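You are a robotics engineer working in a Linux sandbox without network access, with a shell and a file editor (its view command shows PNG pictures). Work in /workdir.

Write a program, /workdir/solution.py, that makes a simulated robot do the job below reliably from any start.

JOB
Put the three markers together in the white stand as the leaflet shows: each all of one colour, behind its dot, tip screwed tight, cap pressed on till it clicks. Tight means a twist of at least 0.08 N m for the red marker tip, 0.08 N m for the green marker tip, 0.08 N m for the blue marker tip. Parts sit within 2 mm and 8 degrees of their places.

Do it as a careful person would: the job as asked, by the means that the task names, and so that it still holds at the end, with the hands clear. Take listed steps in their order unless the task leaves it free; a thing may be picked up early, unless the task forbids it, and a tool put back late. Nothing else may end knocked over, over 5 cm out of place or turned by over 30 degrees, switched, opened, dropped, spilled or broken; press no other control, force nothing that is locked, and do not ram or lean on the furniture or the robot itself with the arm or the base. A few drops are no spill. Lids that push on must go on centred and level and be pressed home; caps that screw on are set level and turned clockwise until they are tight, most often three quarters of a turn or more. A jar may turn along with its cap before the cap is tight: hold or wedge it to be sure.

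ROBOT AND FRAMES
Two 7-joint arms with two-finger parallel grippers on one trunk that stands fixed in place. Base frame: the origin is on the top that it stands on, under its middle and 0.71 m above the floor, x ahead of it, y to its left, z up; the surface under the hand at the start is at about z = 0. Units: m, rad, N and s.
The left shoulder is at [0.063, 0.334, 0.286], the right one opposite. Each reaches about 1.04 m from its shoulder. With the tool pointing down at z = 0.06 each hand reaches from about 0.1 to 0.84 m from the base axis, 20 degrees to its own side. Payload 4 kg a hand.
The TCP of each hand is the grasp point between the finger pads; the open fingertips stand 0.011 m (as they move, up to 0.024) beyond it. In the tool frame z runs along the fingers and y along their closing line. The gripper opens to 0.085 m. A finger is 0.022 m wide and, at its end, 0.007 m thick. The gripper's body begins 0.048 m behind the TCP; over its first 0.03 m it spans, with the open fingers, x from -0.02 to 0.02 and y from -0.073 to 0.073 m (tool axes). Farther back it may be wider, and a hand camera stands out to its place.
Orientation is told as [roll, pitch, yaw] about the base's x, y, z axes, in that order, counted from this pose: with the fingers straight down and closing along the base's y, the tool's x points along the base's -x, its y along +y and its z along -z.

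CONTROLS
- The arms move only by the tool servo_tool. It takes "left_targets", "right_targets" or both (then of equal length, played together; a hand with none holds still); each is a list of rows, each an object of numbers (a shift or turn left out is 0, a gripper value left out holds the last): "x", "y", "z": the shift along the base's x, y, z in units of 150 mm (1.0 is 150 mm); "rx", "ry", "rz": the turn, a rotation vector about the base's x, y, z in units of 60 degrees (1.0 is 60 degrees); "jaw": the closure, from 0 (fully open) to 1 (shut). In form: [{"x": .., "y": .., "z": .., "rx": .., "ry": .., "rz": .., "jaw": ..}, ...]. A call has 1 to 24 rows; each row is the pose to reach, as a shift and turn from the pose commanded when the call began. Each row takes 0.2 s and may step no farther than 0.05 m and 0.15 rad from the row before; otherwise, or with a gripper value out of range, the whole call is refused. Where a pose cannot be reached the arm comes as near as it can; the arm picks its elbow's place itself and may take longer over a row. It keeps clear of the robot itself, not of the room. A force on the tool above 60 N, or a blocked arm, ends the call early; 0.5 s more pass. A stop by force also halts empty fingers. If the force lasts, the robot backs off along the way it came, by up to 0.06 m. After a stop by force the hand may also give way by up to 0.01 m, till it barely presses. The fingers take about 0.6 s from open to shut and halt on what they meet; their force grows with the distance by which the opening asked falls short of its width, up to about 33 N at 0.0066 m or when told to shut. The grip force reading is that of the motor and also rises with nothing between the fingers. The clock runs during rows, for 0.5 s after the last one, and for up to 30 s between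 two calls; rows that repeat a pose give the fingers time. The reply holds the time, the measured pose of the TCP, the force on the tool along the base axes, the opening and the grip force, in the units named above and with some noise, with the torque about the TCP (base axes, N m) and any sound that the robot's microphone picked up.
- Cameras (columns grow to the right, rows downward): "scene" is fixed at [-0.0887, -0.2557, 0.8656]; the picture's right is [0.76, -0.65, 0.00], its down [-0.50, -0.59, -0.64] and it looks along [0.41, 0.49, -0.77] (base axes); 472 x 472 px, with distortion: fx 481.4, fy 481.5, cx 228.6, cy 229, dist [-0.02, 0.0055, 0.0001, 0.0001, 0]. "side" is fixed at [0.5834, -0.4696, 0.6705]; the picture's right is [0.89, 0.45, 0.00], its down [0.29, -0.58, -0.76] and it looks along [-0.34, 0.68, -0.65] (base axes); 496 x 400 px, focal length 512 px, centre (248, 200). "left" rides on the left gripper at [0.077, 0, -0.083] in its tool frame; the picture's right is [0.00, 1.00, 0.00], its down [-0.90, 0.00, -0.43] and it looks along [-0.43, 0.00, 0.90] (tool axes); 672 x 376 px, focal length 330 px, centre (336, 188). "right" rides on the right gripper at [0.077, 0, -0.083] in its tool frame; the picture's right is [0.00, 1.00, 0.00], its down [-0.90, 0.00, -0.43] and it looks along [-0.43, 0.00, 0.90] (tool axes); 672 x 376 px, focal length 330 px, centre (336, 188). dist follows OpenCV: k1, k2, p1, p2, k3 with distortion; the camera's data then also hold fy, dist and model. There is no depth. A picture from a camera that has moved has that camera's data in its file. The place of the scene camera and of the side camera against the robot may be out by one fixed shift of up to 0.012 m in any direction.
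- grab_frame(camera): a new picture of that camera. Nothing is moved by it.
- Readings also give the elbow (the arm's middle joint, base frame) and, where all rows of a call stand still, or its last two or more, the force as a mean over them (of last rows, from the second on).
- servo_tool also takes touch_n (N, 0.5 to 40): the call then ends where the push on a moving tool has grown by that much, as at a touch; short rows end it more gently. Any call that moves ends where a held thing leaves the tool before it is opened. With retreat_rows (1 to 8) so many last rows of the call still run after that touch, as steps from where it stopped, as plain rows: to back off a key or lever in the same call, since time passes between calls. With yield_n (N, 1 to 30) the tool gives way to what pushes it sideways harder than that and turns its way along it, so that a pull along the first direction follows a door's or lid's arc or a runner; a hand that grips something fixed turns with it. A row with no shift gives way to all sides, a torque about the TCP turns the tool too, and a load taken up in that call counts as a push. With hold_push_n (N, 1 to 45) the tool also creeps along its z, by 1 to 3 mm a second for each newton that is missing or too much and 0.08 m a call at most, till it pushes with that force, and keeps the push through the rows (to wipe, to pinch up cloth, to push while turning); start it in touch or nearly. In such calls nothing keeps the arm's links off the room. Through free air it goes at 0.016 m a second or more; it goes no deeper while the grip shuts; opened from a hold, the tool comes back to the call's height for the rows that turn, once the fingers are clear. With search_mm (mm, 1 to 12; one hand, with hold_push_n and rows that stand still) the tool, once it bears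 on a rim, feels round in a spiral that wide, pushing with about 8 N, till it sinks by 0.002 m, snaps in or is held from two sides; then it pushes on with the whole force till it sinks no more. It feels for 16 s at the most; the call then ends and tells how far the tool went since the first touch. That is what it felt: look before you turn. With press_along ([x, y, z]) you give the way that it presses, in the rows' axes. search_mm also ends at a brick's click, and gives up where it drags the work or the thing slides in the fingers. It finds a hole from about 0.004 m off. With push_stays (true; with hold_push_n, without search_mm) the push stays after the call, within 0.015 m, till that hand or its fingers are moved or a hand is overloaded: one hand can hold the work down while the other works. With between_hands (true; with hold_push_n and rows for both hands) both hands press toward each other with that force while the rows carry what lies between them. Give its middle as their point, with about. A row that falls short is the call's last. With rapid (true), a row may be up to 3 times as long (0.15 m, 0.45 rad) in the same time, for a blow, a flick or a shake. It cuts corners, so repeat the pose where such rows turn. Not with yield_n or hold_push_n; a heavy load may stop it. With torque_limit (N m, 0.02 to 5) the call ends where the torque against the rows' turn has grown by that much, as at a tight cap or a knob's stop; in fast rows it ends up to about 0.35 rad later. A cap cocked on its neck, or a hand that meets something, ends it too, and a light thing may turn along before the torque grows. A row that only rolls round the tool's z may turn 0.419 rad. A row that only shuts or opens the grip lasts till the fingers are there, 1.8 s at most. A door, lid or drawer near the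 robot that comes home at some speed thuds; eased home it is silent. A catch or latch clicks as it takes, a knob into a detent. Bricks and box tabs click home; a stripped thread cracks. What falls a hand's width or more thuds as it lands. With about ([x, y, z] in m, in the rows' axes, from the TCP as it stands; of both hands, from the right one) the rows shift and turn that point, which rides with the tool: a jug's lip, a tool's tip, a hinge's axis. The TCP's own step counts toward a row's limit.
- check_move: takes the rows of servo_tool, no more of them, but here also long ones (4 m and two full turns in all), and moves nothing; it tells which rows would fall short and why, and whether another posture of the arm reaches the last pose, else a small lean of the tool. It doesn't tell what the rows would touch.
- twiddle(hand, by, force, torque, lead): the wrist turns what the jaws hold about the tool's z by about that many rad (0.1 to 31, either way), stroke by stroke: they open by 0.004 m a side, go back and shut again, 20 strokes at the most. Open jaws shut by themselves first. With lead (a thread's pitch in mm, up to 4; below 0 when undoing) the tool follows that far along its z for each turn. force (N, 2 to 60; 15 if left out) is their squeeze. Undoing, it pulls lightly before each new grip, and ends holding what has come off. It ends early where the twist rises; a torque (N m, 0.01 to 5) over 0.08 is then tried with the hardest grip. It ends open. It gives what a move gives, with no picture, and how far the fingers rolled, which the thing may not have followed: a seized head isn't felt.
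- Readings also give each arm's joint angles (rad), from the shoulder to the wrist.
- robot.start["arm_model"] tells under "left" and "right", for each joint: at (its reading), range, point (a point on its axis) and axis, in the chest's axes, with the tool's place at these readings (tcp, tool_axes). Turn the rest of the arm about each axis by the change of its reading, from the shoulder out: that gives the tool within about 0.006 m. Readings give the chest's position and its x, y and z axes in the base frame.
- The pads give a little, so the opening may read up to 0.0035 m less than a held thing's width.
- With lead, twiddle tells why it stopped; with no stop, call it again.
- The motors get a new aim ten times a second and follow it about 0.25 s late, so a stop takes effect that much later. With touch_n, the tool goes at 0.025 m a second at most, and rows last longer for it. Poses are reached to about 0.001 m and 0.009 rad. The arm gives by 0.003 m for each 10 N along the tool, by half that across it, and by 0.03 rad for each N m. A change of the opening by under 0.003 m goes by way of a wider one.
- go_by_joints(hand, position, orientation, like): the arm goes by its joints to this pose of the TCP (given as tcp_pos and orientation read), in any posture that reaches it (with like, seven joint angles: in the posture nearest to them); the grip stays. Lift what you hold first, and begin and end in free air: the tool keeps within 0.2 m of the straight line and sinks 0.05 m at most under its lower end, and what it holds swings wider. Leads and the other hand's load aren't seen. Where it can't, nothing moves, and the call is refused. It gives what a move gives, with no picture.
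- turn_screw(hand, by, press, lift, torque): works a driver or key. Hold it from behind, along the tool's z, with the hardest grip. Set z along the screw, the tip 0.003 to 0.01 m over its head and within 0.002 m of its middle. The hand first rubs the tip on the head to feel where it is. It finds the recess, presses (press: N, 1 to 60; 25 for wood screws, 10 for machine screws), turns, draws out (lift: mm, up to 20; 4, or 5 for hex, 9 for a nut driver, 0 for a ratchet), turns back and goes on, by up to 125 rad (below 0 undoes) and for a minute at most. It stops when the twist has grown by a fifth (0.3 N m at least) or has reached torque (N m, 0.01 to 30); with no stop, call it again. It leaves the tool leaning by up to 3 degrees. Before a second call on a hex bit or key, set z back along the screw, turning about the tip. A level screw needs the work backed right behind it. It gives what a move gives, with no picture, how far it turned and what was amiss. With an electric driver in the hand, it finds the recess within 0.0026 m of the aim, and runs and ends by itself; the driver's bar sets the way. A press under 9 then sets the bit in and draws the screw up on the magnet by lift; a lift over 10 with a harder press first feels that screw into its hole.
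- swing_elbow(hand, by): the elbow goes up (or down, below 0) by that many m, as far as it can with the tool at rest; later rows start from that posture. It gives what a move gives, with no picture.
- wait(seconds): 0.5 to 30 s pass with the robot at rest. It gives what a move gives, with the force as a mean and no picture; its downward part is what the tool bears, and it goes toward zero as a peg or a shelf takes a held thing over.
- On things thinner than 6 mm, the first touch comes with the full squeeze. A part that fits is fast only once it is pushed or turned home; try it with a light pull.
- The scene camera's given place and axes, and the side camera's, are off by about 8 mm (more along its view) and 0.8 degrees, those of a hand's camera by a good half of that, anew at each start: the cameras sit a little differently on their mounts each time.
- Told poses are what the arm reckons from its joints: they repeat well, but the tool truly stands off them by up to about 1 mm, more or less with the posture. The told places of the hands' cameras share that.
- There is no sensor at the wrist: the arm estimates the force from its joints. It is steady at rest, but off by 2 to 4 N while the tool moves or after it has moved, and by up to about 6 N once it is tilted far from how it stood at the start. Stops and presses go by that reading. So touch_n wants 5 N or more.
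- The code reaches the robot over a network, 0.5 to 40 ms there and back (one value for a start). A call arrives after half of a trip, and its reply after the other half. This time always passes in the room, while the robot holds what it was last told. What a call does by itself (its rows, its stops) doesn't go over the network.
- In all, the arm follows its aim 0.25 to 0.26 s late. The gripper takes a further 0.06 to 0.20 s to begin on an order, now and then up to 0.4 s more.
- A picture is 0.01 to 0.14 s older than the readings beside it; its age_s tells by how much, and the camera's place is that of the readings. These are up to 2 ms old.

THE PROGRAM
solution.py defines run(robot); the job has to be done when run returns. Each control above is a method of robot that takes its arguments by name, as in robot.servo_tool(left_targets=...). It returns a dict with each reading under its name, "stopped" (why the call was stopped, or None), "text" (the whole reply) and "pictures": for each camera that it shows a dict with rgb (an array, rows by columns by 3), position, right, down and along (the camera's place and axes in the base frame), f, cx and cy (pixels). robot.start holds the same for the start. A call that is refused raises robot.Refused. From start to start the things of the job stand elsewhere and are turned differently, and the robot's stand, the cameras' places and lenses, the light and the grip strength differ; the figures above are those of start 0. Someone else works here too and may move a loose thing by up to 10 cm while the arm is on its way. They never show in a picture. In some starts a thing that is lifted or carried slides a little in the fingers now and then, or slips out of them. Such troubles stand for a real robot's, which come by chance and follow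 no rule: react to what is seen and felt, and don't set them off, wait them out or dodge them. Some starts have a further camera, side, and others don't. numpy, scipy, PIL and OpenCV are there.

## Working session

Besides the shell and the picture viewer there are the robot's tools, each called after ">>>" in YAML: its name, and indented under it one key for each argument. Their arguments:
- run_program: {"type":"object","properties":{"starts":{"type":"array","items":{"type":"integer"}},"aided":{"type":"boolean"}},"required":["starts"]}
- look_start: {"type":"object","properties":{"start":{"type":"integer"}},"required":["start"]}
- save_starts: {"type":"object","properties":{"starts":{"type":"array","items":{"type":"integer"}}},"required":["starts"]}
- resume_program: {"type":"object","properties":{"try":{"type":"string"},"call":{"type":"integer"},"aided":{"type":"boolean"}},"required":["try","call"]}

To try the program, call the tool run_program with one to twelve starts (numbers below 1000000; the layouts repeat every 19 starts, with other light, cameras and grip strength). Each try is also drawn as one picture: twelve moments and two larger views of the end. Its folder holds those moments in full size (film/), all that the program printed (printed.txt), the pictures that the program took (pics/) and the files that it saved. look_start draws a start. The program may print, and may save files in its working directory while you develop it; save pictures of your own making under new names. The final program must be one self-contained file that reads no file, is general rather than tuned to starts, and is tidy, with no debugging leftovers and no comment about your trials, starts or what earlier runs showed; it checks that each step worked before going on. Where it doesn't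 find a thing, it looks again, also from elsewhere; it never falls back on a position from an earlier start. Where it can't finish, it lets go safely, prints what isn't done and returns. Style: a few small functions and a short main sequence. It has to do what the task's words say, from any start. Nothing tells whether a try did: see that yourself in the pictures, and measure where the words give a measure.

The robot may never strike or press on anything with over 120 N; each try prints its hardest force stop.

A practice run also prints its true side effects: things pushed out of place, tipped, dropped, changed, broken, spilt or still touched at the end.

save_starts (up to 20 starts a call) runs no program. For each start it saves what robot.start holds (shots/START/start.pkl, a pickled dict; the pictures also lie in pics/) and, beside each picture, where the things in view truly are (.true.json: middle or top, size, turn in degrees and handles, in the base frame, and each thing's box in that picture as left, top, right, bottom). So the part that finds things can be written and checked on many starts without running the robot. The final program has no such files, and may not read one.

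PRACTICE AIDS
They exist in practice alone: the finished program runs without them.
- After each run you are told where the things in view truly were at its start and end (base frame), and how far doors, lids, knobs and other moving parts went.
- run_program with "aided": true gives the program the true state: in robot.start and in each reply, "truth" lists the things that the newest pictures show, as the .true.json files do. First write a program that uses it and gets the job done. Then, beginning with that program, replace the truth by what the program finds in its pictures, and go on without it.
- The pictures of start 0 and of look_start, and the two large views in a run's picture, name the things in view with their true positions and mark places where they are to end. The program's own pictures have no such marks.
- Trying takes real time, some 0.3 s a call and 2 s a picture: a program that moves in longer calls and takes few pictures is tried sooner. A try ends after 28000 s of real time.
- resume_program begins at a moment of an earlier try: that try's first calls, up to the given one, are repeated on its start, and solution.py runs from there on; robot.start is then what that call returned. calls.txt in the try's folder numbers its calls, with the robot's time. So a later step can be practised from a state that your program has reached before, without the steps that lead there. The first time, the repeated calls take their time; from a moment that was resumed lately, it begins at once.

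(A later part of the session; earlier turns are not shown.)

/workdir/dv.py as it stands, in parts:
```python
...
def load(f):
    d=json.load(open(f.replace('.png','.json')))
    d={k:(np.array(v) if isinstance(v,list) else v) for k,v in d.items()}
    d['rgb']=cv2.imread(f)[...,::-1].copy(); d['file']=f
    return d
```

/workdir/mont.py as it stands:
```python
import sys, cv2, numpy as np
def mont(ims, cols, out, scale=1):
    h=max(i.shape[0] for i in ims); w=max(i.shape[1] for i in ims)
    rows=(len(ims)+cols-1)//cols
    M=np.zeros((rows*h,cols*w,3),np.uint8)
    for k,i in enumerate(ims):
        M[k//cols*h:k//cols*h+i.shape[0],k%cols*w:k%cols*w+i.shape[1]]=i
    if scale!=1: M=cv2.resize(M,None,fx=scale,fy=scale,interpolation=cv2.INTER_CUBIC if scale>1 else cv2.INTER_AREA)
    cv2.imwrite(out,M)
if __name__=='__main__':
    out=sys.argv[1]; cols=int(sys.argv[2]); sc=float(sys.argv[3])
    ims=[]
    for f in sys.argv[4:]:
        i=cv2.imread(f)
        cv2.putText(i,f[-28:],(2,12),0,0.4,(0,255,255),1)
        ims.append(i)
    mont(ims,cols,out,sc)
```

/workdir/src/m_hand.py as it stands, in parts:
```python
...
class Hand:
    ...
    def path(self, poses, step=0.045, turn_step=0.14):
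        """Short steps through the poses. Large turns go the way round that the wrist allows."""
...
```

>>> run_program:
  starts: [2,3,4,6,7,8,10,11]
  aided: true

```text
start 2: the program ran to its end; ended at 23 s after 22 calls; force stops 0; side effects: none; picture: runs/008_start2/film.png
truly, at the start (base frame, m): marker stand middle [0.299, 0.01, 0.029], turned -90.0 degrees; red marker barrel middle [0.336, -0.149, 0.049], turned -177.0 degrees; red ink cartridge middle [0.377, 0.042, 0.049], turned -90.0 degrees; green marker barrel middle [0.515, 0.16, 0.049], turned 32.0 degrees; green ink cartridge middle [0.445, 0.042, 0.049], turned -90.0 degrees; blue marker barrel middle [0.446, -0.086, 0.059], turned 91.0 degrees; blue ink cartridge middle [0.377, -0.022, 0.049], turned -90.0 degrees; red marker tip middle [0.364, -0.104, 0.04], turned -100.0 degrees; red marker cap middle [0.225, 0.042, 0.035], turned -90.0 degrees; green marker tip middle [0.225, -0.022, 0.038], turned -90.0 degrees; green marker cap middle [0.377, 0.106, 0.035], turned -90.0 degrees; blue marker tip middle [0.225, 0.106, 0.038], turned -90.0 degrees; blue marker cap middle [0.225, -0.086, 0.035], turned -90.0 degrees; frosted gel pen cap middle [0.369, 0.187, 0.004], turned -102.0 degrees; thick marker cap middle [0.342, 0.213, 0.007], turned -125.0 degrees; peach gel pen cap middle [0.357, 0.244, 0.005], turned -170.0 degrees
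truly, at the end (base frame, m): marker stand middle [0.299, 0.01, 0.029], turned -90.0 degrees; red marker barrel middle [0.336, -0.149, 0.049], turned -177.0 degrees; red ink cartridge middle [0.377, 0.042, 0.049], turned -90.0 degrees; green marker barrel middle [0.515, 0.16, 0.049], turned 32.0 degrees; green ink cartridge middle [0.445, 0.042, 0.049], turned -90.0 degrees; blue marker barrel middle [0.446, -0.086, 0.059], turned 91.0 degrees; blue ink cartridge middle [0.377, -0.022, 0.049], turned -90.0 degrees; red marker tip middle [0.364, -0.104, 0.04], turned -100.0 degrees; red marker cap middle [0.225, 0.042, 0.035], turned -90.0 degrees; green marker tip middle [0.225, -0.022, 0.038], turned -90.0 degrees; green marker cap middle [0.377, 0.106, 0.035], turned -90.0 degrees; blue marker tip middle [0.225, 0.106, 0.038], turned -90.0 degrees; blue marker cap middle [0.225, -0.086, 0.035], turned -90.0 degrees; marker work board middle [0.335, 0.01, 0.008], turned -90.0 degrees; frosted gel pen cap middle [0.369, 0.187, 0.004], turned -102.0 degrees; rollerball cap middle [0.304, 0.208, 0.005], turned 12.0 degrees

start 3: the program ran to its end; ended at 24 s after 22 calls; force stops 0; side effects: none; picture: runs/008_start3/film.png
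truly, at the start (base frame, m): marker stand middle [0.299, 0.01, 0.029], turned -90.0 degrees; red marker barrel middle [0.204, -0.107, 0.029], turned -165.0 degrees; red ink cartridge middle [0.377, 0.042, 0.049], turned -90.0 degrees; green marker barrel middle [0.502, 0.148, 0.049], turned -173.0 degrees; green ink cartridge middle [0.445, 0.042, 0.049], turned -90.0 degrees; blue marker barrel middle [0.221, 0.164, 0.049], turned 59.0 degrees; blue ink cartridge middle [0.377, -0.022, 0.049], turned -90.0 degrees; red marker tip middle [0.377, -0.086, 0.038], turned -90.0 degrees; red marker cap middle [0.218, 0.043, 0.036], turned -90.0 degrees; green marker tip middle [0.225, -0.022, 0.038], turned -90.0 degrees; green marker cap middle [0.377, 0.106, 0.035], turned -90.0 degrees; blue marker tip middle [0.225, 0.106, 0.038], turned -90.0 degrees; blue marker cap middle [0.235, -0.062, 0.029], turned -15.0 degrees; frosted gel pen cap middle [0.369, 0.187, 0.004], turned -102.0 degrees; thick marker cap middle [0.342, 0.212, 0.007], turned -125.0 degrees; peach gel pen cap middle [0.357, 0.244, 0.005], turned -170.0 degrees
truly, at the end (base frame, m): marker stand middle [0.299, 0.01, 0.029], turned -90.0 degrees; red marker barrel middle [0.204, -0.107, 0.029], turned -165.0 degrees; red ink cartridge middle [0.377, 0.042, 0.049], turned -90.0 degrees; green marker barrel middle [0.502, 0.148, 0.049], turned -173.0 degrees; green ink cartridge middle [0.445, 0.042, 0.049], turned -90.0 degrees; blue marker barrel middle [0.221, 0.164, 0.049], turned 59.0 degrees; blue ink cartridge middle [0.377, -0.022, 0.049], turned -90.0 degrees; red marker tip middle [0.377, -0.086, 0.038], turned -90.0 degrees; red marker cap middle [0.218, 0.043, 0.036], turned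 -90.0 degrees; green marker tip middle [0.225, -0.022, 0.038], turned -90.0 degrees; green marker cap middle [0.377, 0.106, 0.035], turned -90.0 degrees; blue marker tip middle [0.225, 0.106, 0.038], turned -90.0 degrees; blue marker cap middle [0.235, -0.062, 0.029], turned -15.0 degrees; marker work board middle [0.335, 0.01, 0.008], turned -90.0 degrees; frosted gel pen cap middle [0.369, 0.187, 0.004], turned -102.0 degrees; rollerball cap middle [0.304, 0.208, 0.005], turned 12.0 degrees

start 4: the program ran to its end; ended at 24 s after 22 calls; force stops 0; side effects: none; picture: runs/008_start4/film.png
truly, at the start (base frame, m): marker stand middle [0.299, 0.11, 0.029], turned -90.0 degrees; red marker barrel middle [0.515, 0.092, 0.049], turned 92.0 degrees; red ink cartridge middle [0.377, 0.142, 0.049], turned -90.0 degrees; green marker barrel middle [0.227, -0.045, 0.049], turned 61.0 degrees; green ink cartridge middle [0.445, 0.142, 0.049], turned -90.0 degrees; blue marker barrel middle [0.348, -0.043, 0.049], turned -4.0 degrees; blue ink cartridge middle [0.377, 0.078, 0.049], turned -90.0 degrees; red marker tip middle [0.396, 0.026, 0.04], turned -88.0 degrees; red marker cap middle [0.225, 0.142, 0.035], turned -90.0 degrees; green marker tip middle [0.222, 0.097, 0.04], turned -115.0 degrees; green marker cap middle [0.391, 0.221, 0.037], turned 134.0 degrees; blue marker tip middle [0.225, 0.206, 0.038], turned -90.0 degrees; blue marker cap middle [0.225, 0.014, 0.035], turned -90.0 degrees; phone stand middle [0.452, -0.123, 0.037], turned -114.0 degrees; marker leaflet middle [0.683, 0.27, 0.133], turned -92.0 degrees; olive gel pen cap middle [0.45, 0.264, 0.004], turned 81.0 degrees
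truly, at the end (base frame, m): marker stand middle [0.299, 0.11, 0.029], turned -90.0 degrees; red marker barrel middle [0.515, 0.092, 0.049], turned 92.0 degrees; red ink cartridge middle [0.377, 0.142, 0.049], turned -90.0 degrees; green marker barrel middle [0.227, -0.045, 0.049], turned 61.0 degrees; green ink cartridge middle [0.445, 0.142, 0.049], turned -90.0 degrees; blue marker barrel middle [0.348, -0.043, 0.049], turned -4.0 degrees; blue ink cartridge middle [0.377, 0.078, 0.049], turned -90.0 degrees; red marker tip middle [0.396, 0.026, 0.04], turned -88.0 degrees; red marker cap middle [0.225, 0.142, 0.035], turned -90.0 degrees; green marker tip middle [0.222, 0.097, 0.04], turned -115.0 degrees; green marker cap middle [0.391, 0.221, 0.037], turned 134.0 degrees; blue marker tip middle [0.225, 0.206, 0.038], turned -90.0 degrees; blue marker cap middle [0.225, 0.014, 0.035], turned -90.0 degrees; marker work board middle [0.335, 0.11, 0.008], turned -90.0 degrees; frosted gel pen cap middle [0.369, 0.287, 0.004], turned -102.0 degrees; rollerball cap middle [0.304, 0.308, 0.005], turned 12.0 degrees

start 6: the program ran to its end; ended at 24 s after 22 calls; force stops 0; side effects: none; picture: runs/008_start6/film.png
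truly, at the start (base frame, m): marker stand middle [0.293, 0.002, 0.029], turned -91.0 degrees; red marker barrel middle [0.502, 0.109, 0.049], turned -65.0 degrees; red ink cartridge middle [0.371, 0.032, 0.049], turned -91.0 degrees; green marker barrel middle [0.279, 0.182, 0.049], turned 79.0 degrees; green ink cartridge middle [0.439, 0.03, 0.049], turned -91.0 degrees; blue marker barrel middle [0.328, 0.161, 0.049], turned 23.0 degrees; blue ink cartridge middle [0.37, -0.032, 0.049], turned -91.0 degrees; red marker tip middle [0.369, -0.096, 0.038], turned -91.0 degrees; red marker cap middle [0.21, 0.025, 0.037], turned 114.0 degrees; green marker tip middle [0.218, -0.029, 0.038], turned -91.0 degrees; green marker cap middle [0.373, 0.096, 0.035], turned -91.0 degrees; blue marker tip middle [0.221, 0.099, 0.038], turned -91.0 degrees; blue marker cap middle [0.225, -0.108, 0.037], turned -167.0 degrees; phone stand middle [0.452, -0.223, 0.037], turned -114.0 degrees; marker work board middle [0.329, 0.001, 0.008], turned -91.0 degrees; frosted gel pen cap middle [0.369, 0.187, 0.004], turned -102.0 degrees
truly, at the end (base frame, m): marker stand middle [0.293, 0.002, 0.029], turned -91.0 degrees; red marker barrel middle [0.502, 0.109, 0.049], turned -65.0 degrees; red ink cartridge middle [0.371, 0.032, 0.049], turned -91.0 degrees; green marker barrel middle [0.279, 0.182, 0.049], turned 79.0 degrees; green ink cartridge middle [0.439, 0.03, 0.049], turned -91.0 degrees; blue marker barrel middle [0.328, 0.161, 0.049], turned 23.0 degrees; blue ink cartridge middle [0.37, -0.032, 0.049], turned -91.0 degrees; red marker tip middle [0.369, -0.096, 0.038], turned -91.0 degrees; red marker cap middle [0.21, 0.025, 0.037], turned 114.0 degrees;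 green marker tip middle [0.218, -0.029, 0.038], turned -91.0 degrees; green marker cap middle [0.373, 0.096, 0.035], turned -91.0 degrees; blue marker tip middle [0.221, 0.099, 0.038], turned -91.0 degrees; blue marker cap middle [0.225, -0.108, 0.037], turned -167.0 degrees; marker work board middle [0.329, 0.001, 0.008], turned -91.0 degrees; frosted gel pen cap middle [0.369, 0.187, 0.004], turned -102.0 degrees; rollerball cap middle [0.304, 0.208, 0.005], turned 12.0 degrees

start 7: the program ran to its end; ended at 31 s after 24 calls; force stops 0; side effects: none; picture: runs/008_start7/film.png
truly, at the start (base frame, m): marker stand middle [0.299, 0.01, 0.029], turned -90.0 degrees; red marker barrel middle [0.51, 0.048, 0.049], turned 53.0 degrees; red ink cartridge middle [0.377, 0.042, 0.049], turned -90.0 degrees; green marker barrel middle [0.511, -0.078, 0.049], turned -65.0 degrees; green ink cartridge middle [0.445, 0.042, 0.049], turned -90.0 degrees; blue marker barrel middle [0.514, -0.008, 0.049], turned 59.0 degrees; blue ink cartridge middle [0.377, -0.022, 0.049], turned -90.0 degrees; red marker tip middle [0.377, -0.086, 0.038], turned -90.0 degrees; red marker cap middle [0.209, 0.036, 0.037], turned 1.0 degrees; green marker tip middle [0.225, -0.022, 0.038], turned -90.0 degrees; green marker cap middle [0.377, 0.106, 0.035], turned -90.0 degrees; blue marker tip middle [0.225, 0.106, 0.038], turned -90.0 degrees; blue marker cap middle [0.206, -0.081, 0.037], turned -123.0 degrees; olive gel pen cap middle [0.45, 0.164, 0.004], turned 81.0 degrees; phone stand middle [0.452, -0.223, 0.037], turned -114.0 degrees; frosted gel pen cap middle [0.369, 0.187, 0.004], turned -102.0 degrees
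truly, at the end (base frame, m): marker stand middle [0.299, 0.01, 0.029], turned -90.0 degrees; red marker barrel middle [0.51, 0.048, 0.049], turned 53.0 degrees; red ink cartridge middle [0.377, 0.042, 0.049], turned -90.0 degrees; green marker barrel middle [0.511, -0.078, 0.049], turned -65.0 degrees; green ink cartridge middle [0.445, 0.042, 0.049], turned -90.0 degrees; blue marker barrel middle [0.514, -0.008, 0.049], turned 59.0 degrees; blue ink cartridge middle [0.377, -0.022, 0.049], turned -90.0 degrees; red marker tip middle [0.377, -0.086, 0.038], turned -90.0 degrees; red marker cap middle [0.209, 0.036, 0.037], turned 1.0 degrees; green marker tip middle [0.225, -0.022, 0.038], turned -90.0 degrees; green marker cap middle [0.377, 0.106, 0.035], turned -90.0 degrees; blue marker tip middle [0.225, 0.106, 0.038], turned -90.0 degrees; blue marker cap middle [0.206, -0.081, 0.037], turned -123.0 degrees; marker work board middle [0.335, 0.01, 0.008], turned -90.0 degrees; frosted gel pen cap middle [0.369, 0.187, 0.004], turned -102.0 degrees; rollerball cap middle [0.304, 0.208, 0.005], turned 12.0 degrees

start 8: the program ran to its end; ended at 24 s after 22 calls; force stops 0; side effects: none; picture: runs/008_start8/film.png
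truly, at the start (base frame, m): marker stand middle [0.299, 0.11, 0.029], turned -90.0 degrees; red marker barrel middle [0.298, -0.071, 0.049], turned -149.0 degrees; red ink cartridge middle [0.377, 0.142, 0.049], turned -90.0 degrees; green marker barrel middle [0.505, 0.006, 0.049], turned 143.0 degrees; green ink cartridge middle [0.445, 0.142, 0.049], turned -90.0 degrees; blue marker barrel middle [0.512, 0.095, 0.049], turned -94.0 degrees; blue ink cartridge middle [0.377, 0.078, 0.049], turned -90.0 degrees; red marker tip middle [0.377, 0.014, 0.038], turned -90.0 degrees; red marker cap middle [0.214, 0.155, 0.037], turned -144.0 degrees; green marker tip middle [0.225, 0.078, 0.038], turned -90.0 degrees; green marker cap middle [0.361, 0.213, 0.029], turned -102.0 degrees; blue marker tip middle [0.216, 0.206, 0.04], turned -121.0 degrees; blue marker cap middle [0.225, 0.014, 0.035], turned -90.0 degrees; marker leaflet middle [0.658, 0.249, 0.133], turned -90.0 degrees; olive gel pen cap middle [0.45, 0.264, 0.004], turned 81.0 degrees; frosted gel pen cap middle [0.369, 0.287, 0.004], turned -102.0 degrees
truly, at the end (base frame, m): marker stand middle [0.299, 0.11, 0.029], turned -90.0 degrees; red marker barrel middle [0.298, -0.071, 0.049], turned -149.0 degrees; red ink cartridge middle [0.377, 0.142, 0.049], turned -90.0 degrees; green marker barrel middle [0.505, 0.006, 0.049], turned 143.0 degrees; green ink cartridge middle [0.445, 0.142, 0.049], turned -90.0 degrees; blue marker barrel middle [0.512, 0.095, 0.049], turned -94.0 degrees; blue ink cartridge middle [0.377, 0.078, 0.049], turned -90.0 degrees; red marker tip middle [0.377, 0.014, 0.038], turned -90.0 degrees; red marker cap middle [0.214, 0.155, 0.037], turned -144.0 degrees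; green marker tip middle [0.225, 0.078, 0.038], turned -90.0 degrees; green marker cap middle [0.361, 0.213, 0.029], turned -102.0 degrees; blue marker tip middle [0.216, 0.206, 0.04], turned -121.0 degrees; blue marker cap middle [0.225, 0.014, 0.035], turned -90.0 degrees; marker work board middle [0.335, 0.11, 0.008], turned -90.0 degrees; frosted gel pen cap middle [0.369, 0.287, 0.004], turned -102.0 degrees; rollerball cap middle [0.304, 0.308, 0.005], turned 12.0 degrees

start 10: the program ran to its end; ended at 34 s after 24 calls; force stops 0; side effects: none; picture: runs/008_start10/film.png
truly, at the start (base frame, m): marker stand middle [0.299, -0.09, 0.029], turned -90.0 degrees; red marker barrel middle [0.286, 0.073, 0.049], turned -75.0 degrees; red ink cartridge middle [0.377, -0.058, 0.049], turned -90.0 degrees; green marker barrel middle [0.377, -0.265, 0.049], turned 54.0 degrees; green ink cartridge middle [0.445, -0.058, 0.049], turned -90.0 degrees; blue marker barrel middle [0.43, -0.237, 0.049], turned -103.0 degrees; blue ink cartridge middle [0.377, -0.122, 0.049], turned -90.0 degrees; red marker tip middle [0.377, -0.186, 0.038], turned -90.0 degrees; red marker cap middle [0.215, -0.069, 0.037], turned 34.0 degrees; green marker tip middle [0.225, -0.122, 0.038], turned -90.0 degrees; green marker cap middle [0.377, 0.006, 0.035], turned -90.0 degrees; blue marker tip middle [0.225, 0.006, 0.038], turned -90.0 degrees; blue marker cap middle [0.225, -0.186, 0.035], turned -90.0 degrees; marker leaflet middle [0.645, 0.063, 0.133], turned -88.0 degrees; scribble pad middle [0.275, -0.385, 0.005], turned -94.0 degrees; marker work board middle [0.335, -0.09, 0.008], turned -90.0 degrees
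truly, at the end (base frame, m): marker stand middle [0.299, -0.09, 0.029], turned -90.0 degrees; red marker barrel middle [0.286, 0.073, 0.049], turned -75.0 degrees; red ink cartridge middle [0.377, -0.058, 0.049], turned -90.0 degrees; green marker barrel middle [0.377, -0.265, 0.049], turned 54.0 degrees; green ink cartridge middle [0.445, -0.058, 0.049], turned -90.0 degrees; blue marker barrel middle [0.43, -0.237, 0.049], turned -103.0 degrees; blue ink cartridge middle [0.377, -0.122, 0.049], turned -90.0 degrees; red marker tip middle [0.377, -0.186, 0.038], turned -90.0 degrees; red marker cap middle [0.215, -0.069, 0.037], turned 34.0 degrees; green marker tip middle [0.225, -0.122, 0.038], turned -90.0 degrees; green marker cap middle [0.377, 0.006, 0.035], turned -90.0 degrees; blue marker tip middle [0.225, 0.006, 0.038], turned -90.0 degrees; blue marker cap middle [0.225, -0.186, 0.035], turned -90.0 degrees; marker work board middle [0.335, -0.09, 0.008], turned -90.0 degrees; frosted gel pen cap middle [0.369, 0.087, 0.004], turned -102.0 degrees; rollerball cap middle [0.301, 0.107, 0.006], turned 11.0 degrees

start 11: the program ran to its end; ended at 24 s after 22 calls; force stops 0; side effects: none; picture: runs/008_start11/film.png
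truly, at the start (base frame, m): marker stand middle [0.249, 0.01, 0.029], turned -90.0 degrees; red marker barrel middle [0.395, 0.224, 0.049], turned -115.0 degrees; red ink cartridge middle [0.327, 0.042, 0.049], turned -90.0 degrees; green marker barrel middle [0.223, 0.18, 0.049], turned 88.0 degrees; green ink cartridge middle [0.395, 0.042, 0.049], turned -90.0 degrees; blue marker barrel middle [0.15, -0.14, 0.049], turned 20.0 degrees; blue ink cartridge middle [0.327, -0.022, 0.049], turned -90.0 degrees; red marker tip middle [0.338, -0.079, 0.04], turned -172.0 degrees; red marker cap middle [0.175, 0.042, 0.035], turned -90.0 degrees; green marker tip middle [0.175, -0.022, 0.038], turned -90.0 degrees; green marker cap middle [0.327, 0.106, 0.035], turned -90.0 degrees; blue marker tip middle [0.175, 0.106, 0.038], turned -90.0 degrees; blue marker cap middle [0.175, -0.086, 0.035], turned -90.0 degrees; marker leaflet middle [0.6, 0.147, 0.133], turned -84.0 degrees; olive gel pen cap middle [0.4, 0.164, 0.004], turned 81.0 degrees; frosted gel pen cap middle [0.362, 0.209, 0.004], turned -92.0 degrees
truly, at the end (base frame, m): marker stand middle [0.249, 0.01, 0.029], turned -90.0 degrees; red marker barrel middle [0.395, 0.224, 0.049], turned -115.0 degrees; red ink cartridge middle [0.327, 0.042, 0.049], turned -90.0 degrees; green marker barrel middle [0.223, 0.18, 0.049], turned 88.0 degrees; green ink cartridge middle [0.395, 0.042, 0.049], turned -90.0 degrees; blue marker barrel middle [0.15, -0.14, 0.049], turned 20.0 degrees; blue ink cartridge middle [0.327, -0.022, 0.049], turned -90.0 degrees; red marker tip middle [0.338, -0.079, 0.04], turned -172.0 degrees; red marker cap middle [0.175, 0.042, 0.035], turned -90.0 degrees; green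 marker tip middle [0.175, -0.022, 0.038], turned -90.0 degrees; green marker cap middle [0.327, 0.106, 0.035], turned -90.0 degrees; blue marker tip middle [0.175, 0.106, 0.038], turned -90.0 degrees; blue marker cap middle [0.175, -0.086, 0.035], turned -90.0 degrees; marker work board middle [0.285, 0.01, 0.008], turned -90.0 degrees; rollerball cap middle [0.254, 0.208, 0.005], turned 12.0 degrees; thick marker cap middle [0.292, 0.213, 0.007], turned -125.0 degrees
truly, parts that move: pen button slides from 0 (shut) to 5 (open) mm: -0 at the start, -0 to -0 on the way, -0 at the end
```

>>> run_program:
  starts: [12,13,14,15,16,17,18]
  aided: true

```text
start 12: the program ran to its end; ended at 23 s after 22 calls; force stops 0; side effects: none; picture: runs/009_start12/film.png
truly, at the start (base frame, m): marker stand middle [0.249, 0.11, 0.029], turned -90.0 degrees; red marker barrel middle [0.459, -0.026, 0.049], turned -67.0 degrees; red ink cartridge middle [0.327, 0.142, 0.049], turned -90.0 degrees; green marker barrel middle [0.401, 0.294, 0.049], turned -112.0 degrees; green ink cartridge middle [0.395, 0.142, 0.049], turned -90.0 degrees; blue marker barrel middle [0.336, 0.348, 0.013], turned -94.0 degrees; blue ink cartridge middle [0.327, 0.078, 0.049], turned -90.0 degrees; red marker tip middle [0.319, -0.001, 0.04], turned -129.0 degrees; red marker cap middle [0.17, 0.123, 0.037], turned 137.0 degrees; green marker tip middle [0.175, 0.078, 0.038], turned -90.0 degrees; green marker cap middle [0.316, 0.199, 0.037], turned 5.0 degrees; blue marker tip middle [0.175, 0.206, 0.038], turned -90.0 degrees; blue marker cap middle [0.175, 0.014, 0.035], turned -90.0 degrees; long grey twin marker cap middle [0.313, 0.427, 0.012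], turned -88.0 degrees; blue gel pen cap middle [0.3, 0.415, 0.009], turned -89.0 degrees; long red twin marker cap middle [0.312, 0.434, 0.005], turned -88.0 degrees
truly, at the end (base frame, m): marker stand middle [0.249, 0.11, 0.029], turned -90.0 degrees; red marker barrel middle [0.459, -0.026, 0.049], turned -67.0 degrees; red ink cartridge middle [0.327, 0.142, 0.049], turned -90.0 degrees; green marker barrel middle [0.401, 0.294, 0.049], turned -112.0 degrees; green ink cartridge middle [0.395, 0.142, 0.049], turned -90.0 degrees; blue marker barrel middle [0.336, 0.348, 0.013], turned -94.0 degrees; blue ink cartridge middle [0.327, 0.078, 0.049], turned -90.0 degrees; red marker tip middle [0.319, -0.001, 0.04], turned -129.0 degrees; red marker cap middle [0.17, 0.123, 0.037], turned 137.0 degrees; green marker tip middle [0.175, 0.078, 0.038], turned -90.0 degrees; green marker cap middle [0.316, 0.199, 0.037], turned 5.0 degrees; blue marker tip middle [0.175, 0.206, 0.038], turned -90.0 degrees; blue marker cap middle [0.175, 0.014, 0.035], turned -90.0 degrees; marker work board middle [0.285, 0.11, 0.008], turned -90.0 degrees; frosted gel pen cap middle [0.319, 0.287, 0.004], turned -102.0 degrees; rollerball cap middle [0.254, 0.308, 0.005], turned 12.0 degrees

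start 13: the program ran to its end; ended at 31 s after 24 calls; force stops 0; side effects: none; picture: runs/009_start13/film.png
truly, at the start (base frame, m): marker stand middle [0.313, -0.076, 0.029], turned -90.0 degrees; red marker barrel middle [0.187, -0.22, 0.013], turned 130.0 degrees; red ink cartridge middle [0.391, -0.044, 0.049], turned -90.0 degrees; green marker barrel middle [0.395, -0.235, 0.049], turned 67.0 degrees; green ink cartridge middle [0.459, -0.044, 0.049], turned -90.0 degrees; blue marker barrel middle [0.217, 0.098, 0.049], turned 172.0 degrees; blue ink cartridge middle [0.391, -0.108, 0.049], turned -90.0 degrees; red marker tip middle [0.391, -0.172, 0.038], turned -90.0 degrees; red marker cap middle [0.225, -0.032, 0.037], turned -128.0 degrees; green marker tip middle [0.225, -0.088, 0.04], turned 72.0 degrees; green marker cap middle [0.391, 0.02, 0.035], turned -90.0 degrees; blue marker tip middle [0.239, 0.02, 0.038], turned -90.0 degrees; blue marker cap middle [0.239, -0.172, 0.035], turned -90.0 degrees; marker leaflet middle [0.66, 0.129, 0.133], turned -82.0 degrees; phone stand middle [0.452, -0.323, 0.037], turned -114.0 degrees; olive gel pen cap middle [0.45, 0.064, 0.004], turned 81.0 degrees
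truly, at the end (base frame, m): marker stand middle [0.313, -0.076, 0.029], turned -90.0 degrees; red marker barrel middle [0.187, -0.22, 0.013], turned 130.0 degrees; red ink cartridge middle [0.391, -0.044, 0.049], turned -90.0 degrees; green marker barrel middle [0.395, -0.235, 0.049], turned 67.0 degrees; green ink cartridge middle [0.459, -0.044, 0.049], turned -90.0 degrees; blue marker barrel middle [0.217, 0.098, 0.049], turned 172.0 degrees; blue ink cartridge middle [0.391, -0.108, 0.049], turned -90.0 degrees; red marker tip middle [0.391, -0.172, 0.038], turned -90.0 degrees; red marker cap middle [0.225, -0.032, 0.037], turned -128.0 degrees; green marker tip middle [0.225, -0.088, 0.04], turned 72.0 degrees; green marker cap middle [0.391, 0.02, 0.035], turned -90.0 degrees; blue marker tip middle [0.239, 0.02, 0.038], turned -90.0 degrees; blue marker cap middle [0.239, -0.172, 0.035], turned -90.0 degrees; marker work board middle [0.349, -0.076, 0.008], turned -90.0 degrees; frosted gel pen cap middle [0.369, 0.087, 0.004], turned -102.0 degrees; rollerball cap middle [0.304, 0.108, 0.005], turned 12.0 degrees

start 14: the program ran to its end; ended at 21 s after 22 calls; force stops 0; side effects: none; picture: runs/009_start14/film.png
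truly, at the start (base frame, m): marker stand middle [0.299, 0.06, 0.029], turned -90.0 degrees; red marker barrel middle [0.507, 0.033, 0.049], turned -145.0 degrees; red ink cartridge middle [0.377, 0.092, 0.049], turned -90.0 degrees; green marker barrel middle [0.504, 0.197, 0.049], turned 70.0 degrees; green ink cartridge middle [0.445, 0.092, 0.049], turned -90.0 degrees; blue marker barrel middle [0.42, -0.09, 0.049], turned -79.0 degrees; blue ink cartridge middle [0.377, 0.028, 0.049], turned -90.0 degrees; red marker tip middle [0.364, -0.023, 0.04], turned 105.0 degrees; red marker cap middle [0.232, 0.079, 0.037], turned -47.0 degrees; green marker tip middle [0.225, 0.028, 0.038], turned -90.0 degrees; green marker cap middle [0.377, 0.156, 0.035], turned -90.0 degrees; blue marker tip middle [0.225, 0.156, 0.038], turned -90.0 degrees; blue marker cap middle [0.225, -0.036, 0.035], turned -90.0 degrees; long grey twin marker cap middle [0.363, 0.377, 0.012], turned -88.0 degrees; long red twin marker cap middle [0.362, 0.384, 0.005], turned -88.0 degrees; blue gel pen cap middle [0.35, 0.365, 0.009], turned -89.0 degrees
truly, at the end (base frame, m): marker stand middle [0.299, 0.06, 0.029], turned -90.0 degrees; red marker barrel middle [0.507, 0.033, 0.049], turned -145.0 degrees; red ink cartridge middle [0.377, 0.092, 0.049], turned -90.0 degrees; green marker barrel middle [0.504, 0.197, 0.049], turned 70.0 degrees; green ink cartridge middle [0.445, 0.092, 0.049], turned -90.0 degrees; blue marker barrel middle [0.42, -0.09, 0.049], turned -79.0 degrees; blue ink cartridge middle [0.377, 0.028, 0.049], turned -90.0 degrees; red marker tip middle [0.364, -0.023, 0.04], turned 105.0 degrees; red marker cap middle [0.232, 0.079, 0.037], turned -47.0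 degrees; green marker tip middle [0.225, 0.028, 0.038], turned -90.0 degrees; green marker cap middle [0.377, 0.156, 0.035], turned -90.0 degrees; blue marker tip middle [0.225, 0.156, 0.038], turned -90.0 degrees; blue marker cap middle [0.225, -0.036, 0.035], turned -90.0 degrees; marker work board middle [0.335, 0.06, 0.008], turned -90.0 degrees; frosted gel pen cap middle [0.369, 0.237, 0.004], turned -102.0 degrees; rollerball cap middle [0.304, 0.258, 0.005], turned 12.0 degrees

start 15: the program ran to its end; ended at 24 s after 22 calls; force stops 0; side effects: none; picture: runs/009_start15/film.png
truly, at the start (base frame, m): marker stand middle [0.299, 0.11, 0.029], turned -90.0 degrees; red marker barrel middle [0.261, 0.258, 0.049], turned -31.0 degrees; red ink cartridge middle [0.377, 0.142, 0.049], turned -90.0 degrees; green marker barrel middle [0.332, -0.036, 0.049], turned -176.0 degrees; green ink cartridge middle [0.445, 0.142, 0.049], turned -90.0 degrees; blue marker barrel middle [0.502, 0.175, 0.049], turned 28.0 degrees; blue ink cartridge middle [0.377, 0.078, 0.049], turned -90.0 degrees; red marker tip middle [0.377, 0.014, 0.038], turned -90.0 degrees; red marker cap middle [0.214, 0.155, 0.037], turned -118.0 degrees; green marker tip middle [0.225, 0.078, 0.038], turned -90.0 degrees; green marker cap middle [0.377, 0.206, 0.035], turned -90.0 degrees; blue marker tip middle [0.225, 0.206, 0.038], turned -90.0 degrees; blue marker cap middle [0.205, 0.03, 0.037], turned -163.0 degrees; phone stand middle [0.452, -0.123, 0.037], turned -114.0 degrees; olive gel pen cap middle [0.45, 0.264, 0.004], turned 81.0 degrees; marker leaflet middle [0.66, 0.31, 0.133], turned -88.0 degrees
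truly, at the end (base frame, m): marker stand middle [0.299, 0.11, 0.029], turned -90.0 degrees; red marker barrel middle [0.261, 0.258, 0.049], turned -31.0 degrees; red ink cartridge middle [0.377, 0.142, 0.049], turned -90.0 degrees; green marker barrel middle [0.332, -0.036, 0.049], turned -176.0 degrees; green ink cartridge middle [0.445, 0.142, 0.049], turned -90.0 degrees; blue marker barrel middle [0.502, 0.175, 0.049], turned 28.0 degrees; blue ink cartridge middle [0.377, 0.078, 0.049], turned -90.0 degrees; red marker tip middle [0.377, 0.014, 0.038], turned -90.0 degrees; red marker cap middle [0.214, 0.155, 0.037], turned -118.0 degrees; green marker tip middle [0.225, 0.078, 0.038], turned -90.0 degrees; green marker cap middle [0.377, 0.206, 0.035], turned -90.0 degrees; blue marker tip middle [0.225, 0.206, 0.038], turned -90.0 degrees; blue marker cap middle [0.205, 0.03, 0.037], turned -163.0 degrees; marker work board middle [0.335, 0.11, 0.008], turned -90.0 degrees; frosted gel pen cap middle [0.369, 0.287, 0.004], turned -102.0 degrees; rollerball cap middle [0.304, 0.308, 0.005], turned 12.0 degrees

start 16: the program ran to its end; ended at 25 s after 22 calls; force stops 0; side effects: none; picture: runs/009_start16/film.png
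truly, at the start (base frame, m): marker stand middle [0.299, 0.01, 0.029], turned -90.0 degrees; red marker barrel middle [0.472, -0.136, 0.049], turned -1.0 degrees; red ink cartridge middle [0.377, 0.042, 0.049], turned -90.0 degrees; green marker barrel middle [0.376, 0.164, 0.049], turned -102.0 degrees; green ink cartridge middle [0.445, 0.042, 0.049], turned -90.0 degrees; blue marker barrel middle [0.231, -0.141, 0.049], turned 175.0 degrees; blue ink cartridge middle [0.377, -0.022, 0.049], turned -90.0 degrees; red marker tip middle [0.359, -0.091, 0.04], turned -150.0 degrees; red marker cap middle [0.212, 0.041, 0.037], turned -63.0 degrees; green marker tip middle [0.226, -0.032, 0.04], turned 79.0 degrees; green marker cap middle [0.377, 0.106, 0.035], turned -90.0 degrees; blue marker tip middle [0.225, 0.106, 0.038], turned -90.0 degrees; blue marker cap middle [0.225, -0.086, 0.035], turned -90.0 degrees; phone stand middle [0.452, -0.223, 0.037], turned -114.0 degrees; marker leaflet middle [0.64, 0.205, 0.133], turned -89.0 degrees; frosted gel pen cap middle [0.369, 0.187, 0.004], turned -102.0 degrees
truly, at the end (base frame, m): marker stand middle [0.299, 0.01, 0.029], turned -90.0 degrees; red marker barrel middle [0.472, -0.136, 0.049], turned -1.0 degrees; red ink cartridge middle [0.377, 0.042, 0.049], turned -90.0 degrees; green marker barrel middle [0.376, 0.164, 0.049], turned -102.0 degrees; green ink cartridge middle [0.445, 0.042, 0.049], turned -90.0 degrees; blue marker barrel middle [0.231, -0.141, 0.049], turned 175.0 degrees; blue ink cartridge middle [0.377, -0.022, 0.049], turned -90.0 degrees; red marker tip middle [0.359, -0.091, 0.04], turned -150.0 degrees; red marker cap middle [0.212, 0.041, 0.037], turned -63.0 degrees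; green marker tip middle [0.226, -0.032, 0.04], turned 79.0 degrees; green marker cap middle [0.377, 0.106, 0.035], turned -90.0 degrees; blue marker tip middle [0.225, 0.106, 0.038], turned -90.0 degrees; blue marker cap middle [0.225, -0.086, 0.035], turned -90.0 degrees; marker work board middle [0.335, 0.01, 0.008], turned -90.0 degrees; frosted gel pen cap middle [0.369, 0.187, 0.004], turned -102.0 degrees; rollerball cap middle [0.304, 0.208, 0.005], turned 12.0 degrees

start 17: the program ran to its end; ended at 25 s after 22 calls; force stops 0; side effects: none; picture: runs/009_start17/film.png
truly, at the start (base frame, m): marker stand middle [0.249, 0.06, 0.029], turned -90.0 degrees; red marker barrel middle [0.198, -0.062, 0.029], turned 168.0 degrees; red ink cartridge middle [0.327, 0.092, 0.049], turned -90.0 degrees; green marker barrel middle [0.319, -0.125, 0.049], turned -59.0 degrees; green ink cartridge middle [0.395, 0.092, 0.049], turned -90.0 degrees; blue marker barrel middle [0.453, 0.075, 0.049], turned -123.0 degrees; blue ink cartridge middle [0.327, 0.028, 0.049], turned -90.0 degrees; red marker tip middle [0.327, -0.036, 0.038], turned -90.0 degrees; red marker cap middle [0.182, 0.107, 0.037], turned -2.0 degrees; green marker tip middle [0.175, 0.028, 0.038], turned -90.0 degrees; green marker cap middle [0.327, 0.156, 0.035], turned -90.0 degrees; blue marker tip middle [0.175, 0.156, 0.038], turned -90.0 degrees; blue marker cap middle [0.171, -0.022, 0.037], turned -104.0 degrees; phone stand middle [0.402, -0.173, 0.037], turned -114.0 degrees; flask lid middle [0.717, -0.088, 0.147], turned -90.0 degrees; marker leaflet middle [0.603, 0.182, 0.133], turned -92.0 degrees
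truly, at the end (base frame, m): marker stand middle [0.249, 0.06, 0.029], turned -90.0 degrees; red marker barrel middle [0.198, -0.062, 0.029], turned 168.0 degrees; red ink cartridge middle [0.327, 0.092, 0.049], turned -90.0 degrees; green marker barrel middle [0.319, -0.125, 0.049], turned -59.0 degrees; green ink cartridge middle [0.395, 0.092, 0.049], turned -90.0 degrees; blue marker barrel middle [0.453, 0.075, 0.049], turned -123.0 degrees; blue ink cartridge middle [0.327, 0.028, 0.049], turned -90.0 degrees; red marker tip middle [0.327, -0.036, 0.038], turned -90.0 degrees; red marker cap middle [0.182, 0.107, 0.037], turned -2.0 degrees; green marker tip middle [0.175, 0.028, 0.038], turned -90.0 degrees; green marker cap middle [0.327, 0.156, 0.035], turned -90.0 degrees; blue marker tip middle [0.175, 0.156, 0.038], turned -90.0 degrees; blue marker cap middle [0.171, -0.022, 0.037], turned -104.0 degrees; marker work board middle [0.285, 0.06, 0.008], turned -90.0 degrees; frosted gel pen cap middle [0.319, 0.237, 0.004], turned -102.0 degrees; rollerball cap middle [0.254, 0.258, 0.005], turned 12.0 degrees

start 18: the program ran to its end; ended at 24 s after 22 calls; force stops 0; side effects: none; picture: runs/009_start18/film.png
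truly, at the start (base frame, m): marker stand middle [0.299, 0.01, 0.029], turned -90.0 degrees; red marker barrel middle [0.202, -0.158, 0.049], turned -139.0 degrees; red ink cartridge middle [0.377, 0.042, 0.049], turned -90.0 degrees; green marker barrel middle [0.504, -0.088, 0.049], turned 118.0 degrees; green ink cartridge middle [0.445, 0.042, 0.049], turned -90.0 degrees; blue marker barrel middle [0.306, 0.163, 0.049], turned -65.0 degrees; blue ink cartridge middle [0.377, -0.022, 0.049], turned -90.0 degrees; red marker tip middle [0.377, -0.086, 0.038], turned -90.0 degrees; red marker cap middle [0.225, 0.042, 0.035], turned -90.0 degrees; green marker tip middle [0.225, -0.022, 0.038], turned -90.0 degrees; green marker cap middle [0.377, 0.106, 0.035], turned -90.0 degrees; blue marker tip middle [0.225, 0.106, 0.038], turned -90.0 degrees; blue marker cap middle [0.225, -0.086, 0.035], turned -90.0 degrees; marker leaflet middle [0.632, 0.165, 0.133], turned -93.0 degrees; olive gel pen cap middle [0.45, 0.164, 0.004], turned 81.0 degrees; frosted gel pen cap middle [0.369, 0.187, 0.004], turned -102.0 degrees
truly, at the end (base frame, m): marker stand middle [0.299, 0.01, 0.029], turned -90.0 degrees; red marker barrel middle [0.202, -0.158, 0.049], turned -139.0 degrees; red ink cartridge middle [0.377, 0.042, 0.049], turned -90.0 degrees; green marker barrel middle [0.504, -0.088, 0.049], turned 118.0 degrees; green ink cartridge middle [0.445, 0.042, 0.049], turned -90.0 degrees; blue marker barrel middle [0.306, 0.163, 0.049], turned -65.0 degrees; blue ink cartridge middle [0.377, -0.022, 0.049], turned -90.0 degrees; red marker tip middle [0.377, -0.086, 0.038], turned -90.0 degrees; red marker cap middle [0.225, 0.042, 0.035], turned -90.0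 degrees; green marker tip middle [0.225, -0.022, 0.038], turned -90.0 degrees; green marker cap middle [0.377, 0.106, 0.035], turned -90.0 degrees; blue marker tip middle [0.225, 0.106, 0.038], turned -90.0 degrees; blue marker cap middle [0.225, -0.086, 0.035], turned -90.0 degrees; marker work board middle [0.335, 0.01, 0.008], turned -90.0 degrees; frosted gel pen cap middle [0.369, 0.187, 0.004], turned -102.0 degrees; rollerball cap middle [0.304, 0.208, 0.005], turned 12.0 degrees
```

```bash
cd /workdir && mkdir -p data && for d in runs/00[789]_start*; do s=${d##*start}; cp $d/data.pkl data/$s.pkl; done; ls data; cat > tmp/v8.py <<'E'
import pickle,sys,cv2,numpy as np
sys.path.insert(0,'/workdir')
from mont import mont
ims=[]
for s in range(19):
    D=pickle.load(open(f'data/{s}.pkl','rb'))
    i=D[2]['rgb'][...,::-1].copy(); cv2.putText(i,str(s),(5,30),0,1,(0,255,255),2); ims.append(i)
mont(ims,4,'tmp/m.png',0.74)
E
python3 tmp/v8.py
```

```text
0.pkl
1.pkl
10.pkl
11.pkl
12.pkl
13.pkl
14.pkl
15.pkl
16.pkl
17.pkl
18.pkl
2.pkl
3.pkl
4.pkl
5.pkl
6.pkl
7.pkl
8.pkl
9.pkl
```

View /workdir/tmp/m.png

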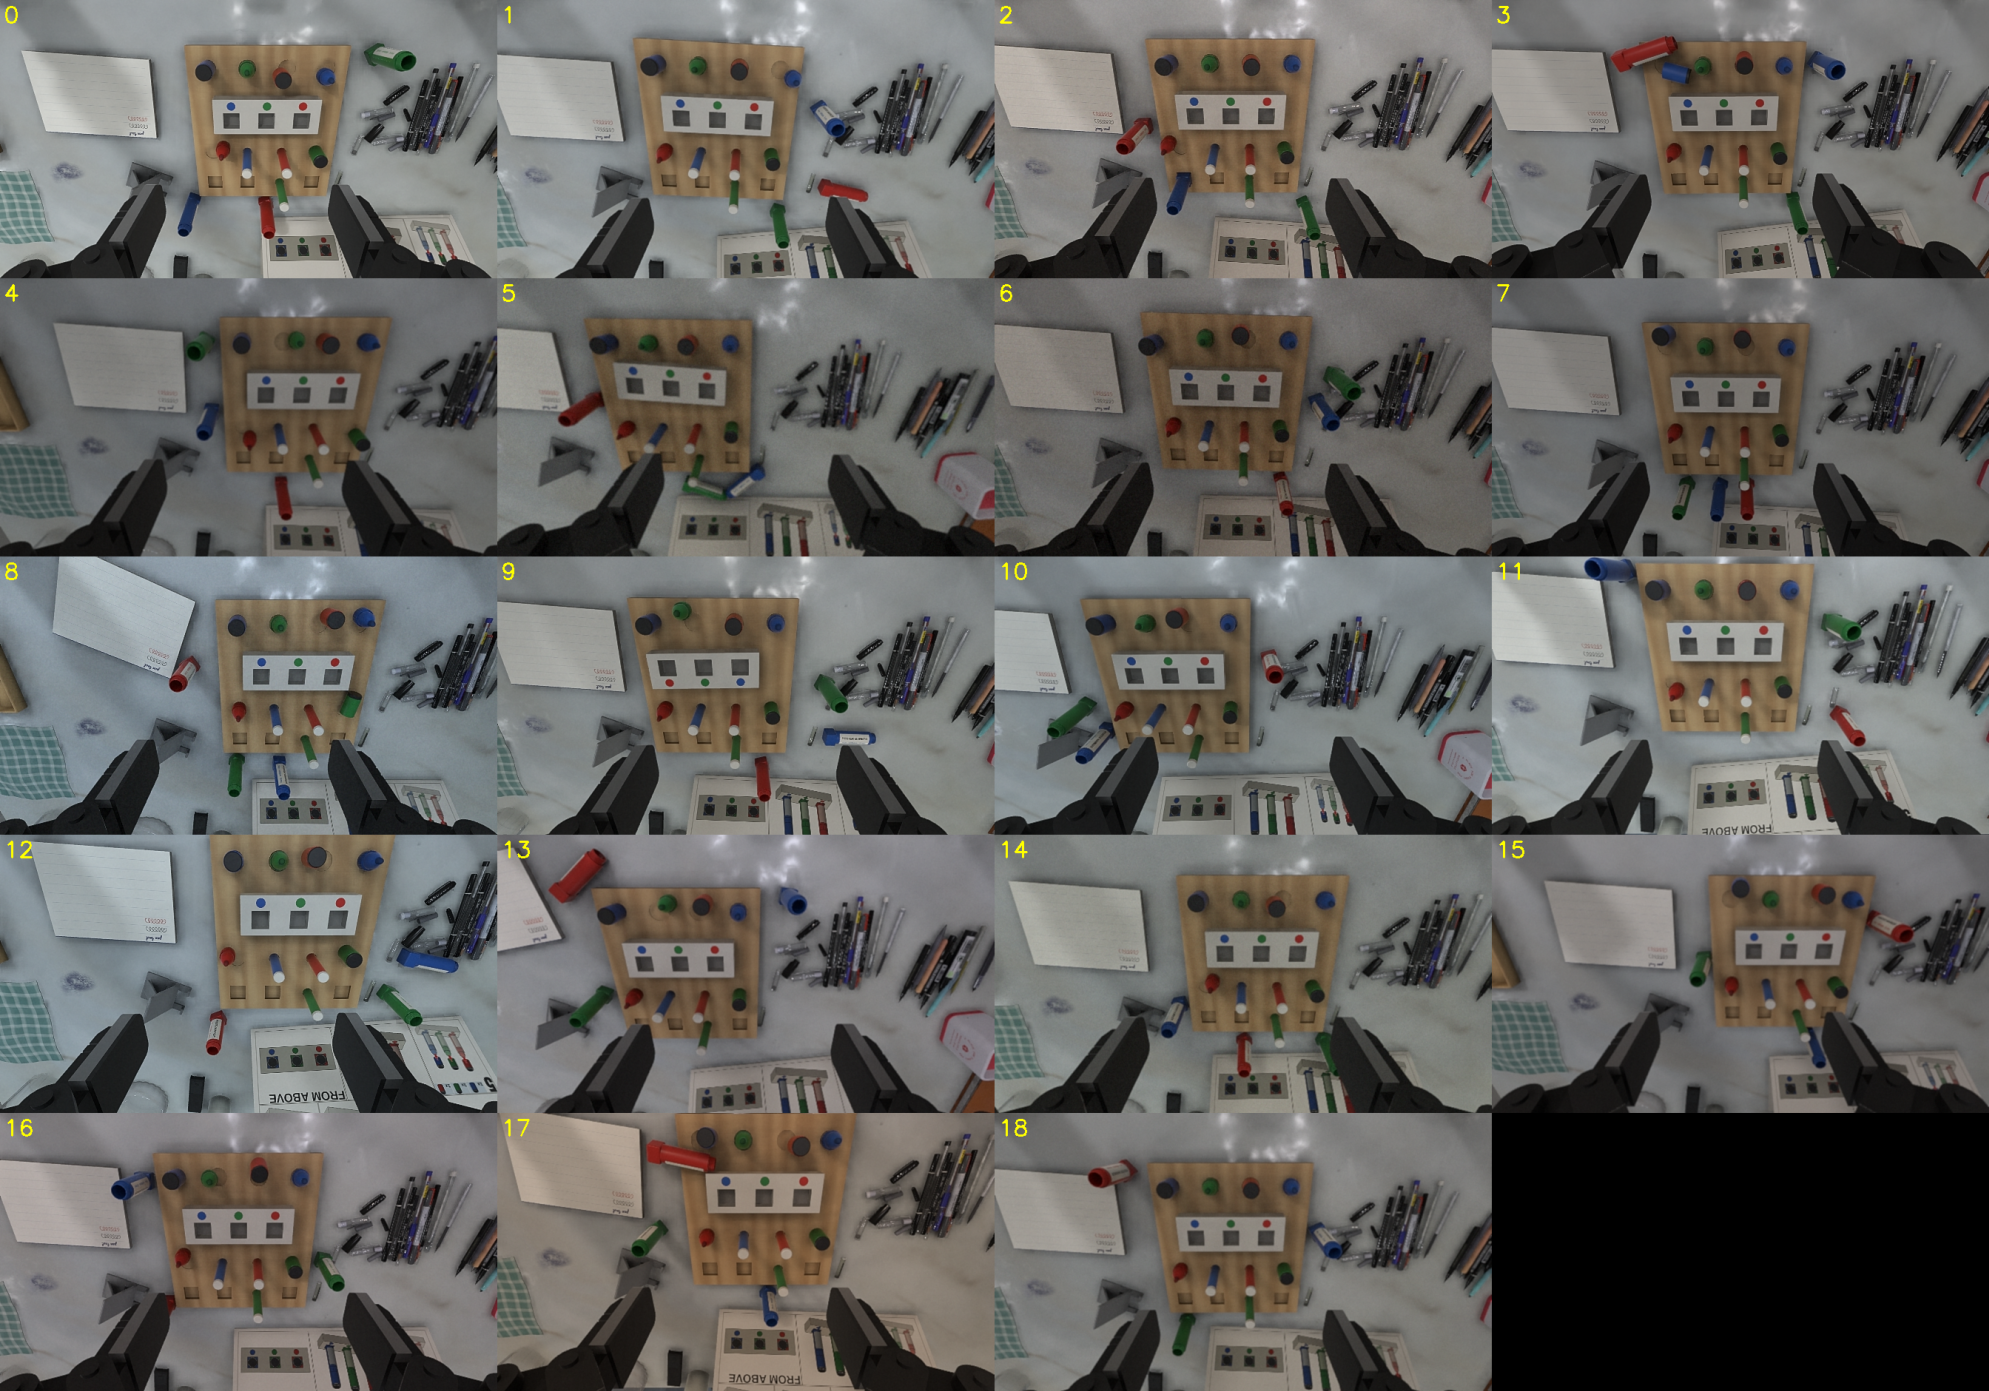

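```bash
cd /workdir && cat > tmp/col.py <<'E'
import pickle,sys,cv2,numpy as np
np.set_printoptions(precision=3,suppress=True,linewidth=200)
for s in (0,4,5,8,12,15,17):
    D=pickle.load(open(f'data/{s}.pkl','rb'))
    out=[]
    for d in D:
        im=cv2.blur(d['rgb'].astype(np.float32),(5,5))[::4,::4].reshape(-1,3)
        v=im.mean(1); sat=(im.max(1)-im.min(1))/(im.max(1)+1)
        m=(sat<0.3)&(v>np.median(v))&(im.max(1)<245)
        w=np.median(im[m]/v[m,None],0)
        out.append((round(float(w[0]),3),round(float(w[2]),3),int(np.median(v[m]))))
    print(s,out)
print(D[0]['position'],D[0]['right'],D[0]['down'],D[0]['f'],D[0]['cx'])
D=[pickle.load(open(f'data/{s}.pkl','rb')) for s in (4,5,12)]
from mont import mont
E
python3 tmp/col.py 2>&1 | head -20; cat > tmp/crop.py <<'E'
import pickle,sys,cv2,numpy as np
sys.path.insert(0,'/workdir')
from mont import mont
ims=[]
for s in (4,12,8):
    D=pickle.load(open(f'data/{s}.pkl','rb'))
    ims.append(D[6]['rgb'][0:376,130:560,::-1])
    ims.append(D[8]['rgb'][0:376,130:560,::-1])
mont(ims,2,'tmp/m.png',1.7)
E
python3 tmp/crop.py
```

```text
0 [(0.984, 1.002, 152), (0.98, 1.01, 147), (0.982, 1.007, 156), (0.984, 1.005, 138), (0.992, 0.993, 137), (0.989, 0.996, 146), (0.985, 1.002, 152), (0.978, 1.014, 174), (0.978, 1.014, 157), (0.98, 1.01, 163)]
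4 [(0.982, 1.01, 102), (0.981, 1.015, 105), (0.984, 1.012, 108), (0.986, 1.01, 101), (0.993, 0.998, 104), (0.987, 1.005, 94), (0.988, 1.006, 106), (0.979, 1.02, 105), (0.979, 1.021, 111), (0.984, 1.012, 100)]
5 [(1.001, 0.982, 128), (0.995, 0.992, 113), (0.995, 0.993, 118), (0.998, 0.99, 106), (1.005, 0.979, 110), (1.003, 0.98, 119), (0.998, 0.987, 120), (0.994, 0.995, 133), (0.991, 0.999, 131), (0.993, 0.995, 120)]
8 [(0.922, 1.066, 149), (0.923, 1.067, 150), (0.924, 1.065, 140), (0.925, 1.064, 158), (0.931, 1.054, 150), (0.926, 1.061, 159), (0.927, 1.06, 145), (0.924, 1.068, 155), (0.923, 1.07, 161), (0.925, 1.064, 158)]
12 [(0.931, 1.053, 147), (0.934, 1.05, 149), (0.937, 1.046, 147), (0.939, 1.042, 143), (0.945, 1.034, 139), (0.935, 1.048, 139), (0.934, 1.05, 136), (0.931, 1.058, 145), (0.929, 1.061, 141), (0.931, 1.056, 149)]
15 [(1.001, 0.999, 114), (1.001, 1.004, 114), (1.0, 1.004, 118), (1.001, 1.004, 110), (1.007, 0.994, 115), (1.004, 0.997, 111), (1.005, 0.998, 110), (1.003, 1.004, 123), (0.998, 1.009, 122), (1.002, 1.003, 111)]
17 [(1.074, 0.923, 116), (1.078, 0.919, 126), (1.08, 0.916, 126), (1.081, 0.917, 108), (1.083, 0.912, 121), (1.079, 0.918, 126), (1.079, 0.92, 116), (1.075, 0.928, 128), (1.069, 0.935, 135), (1.074, 0.927, 123)]
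[ 0.303 -0.13   0.413] [ 0.001  1.    -0.002] [ 0.901 -0.     0.433] 330.1 336.0
```

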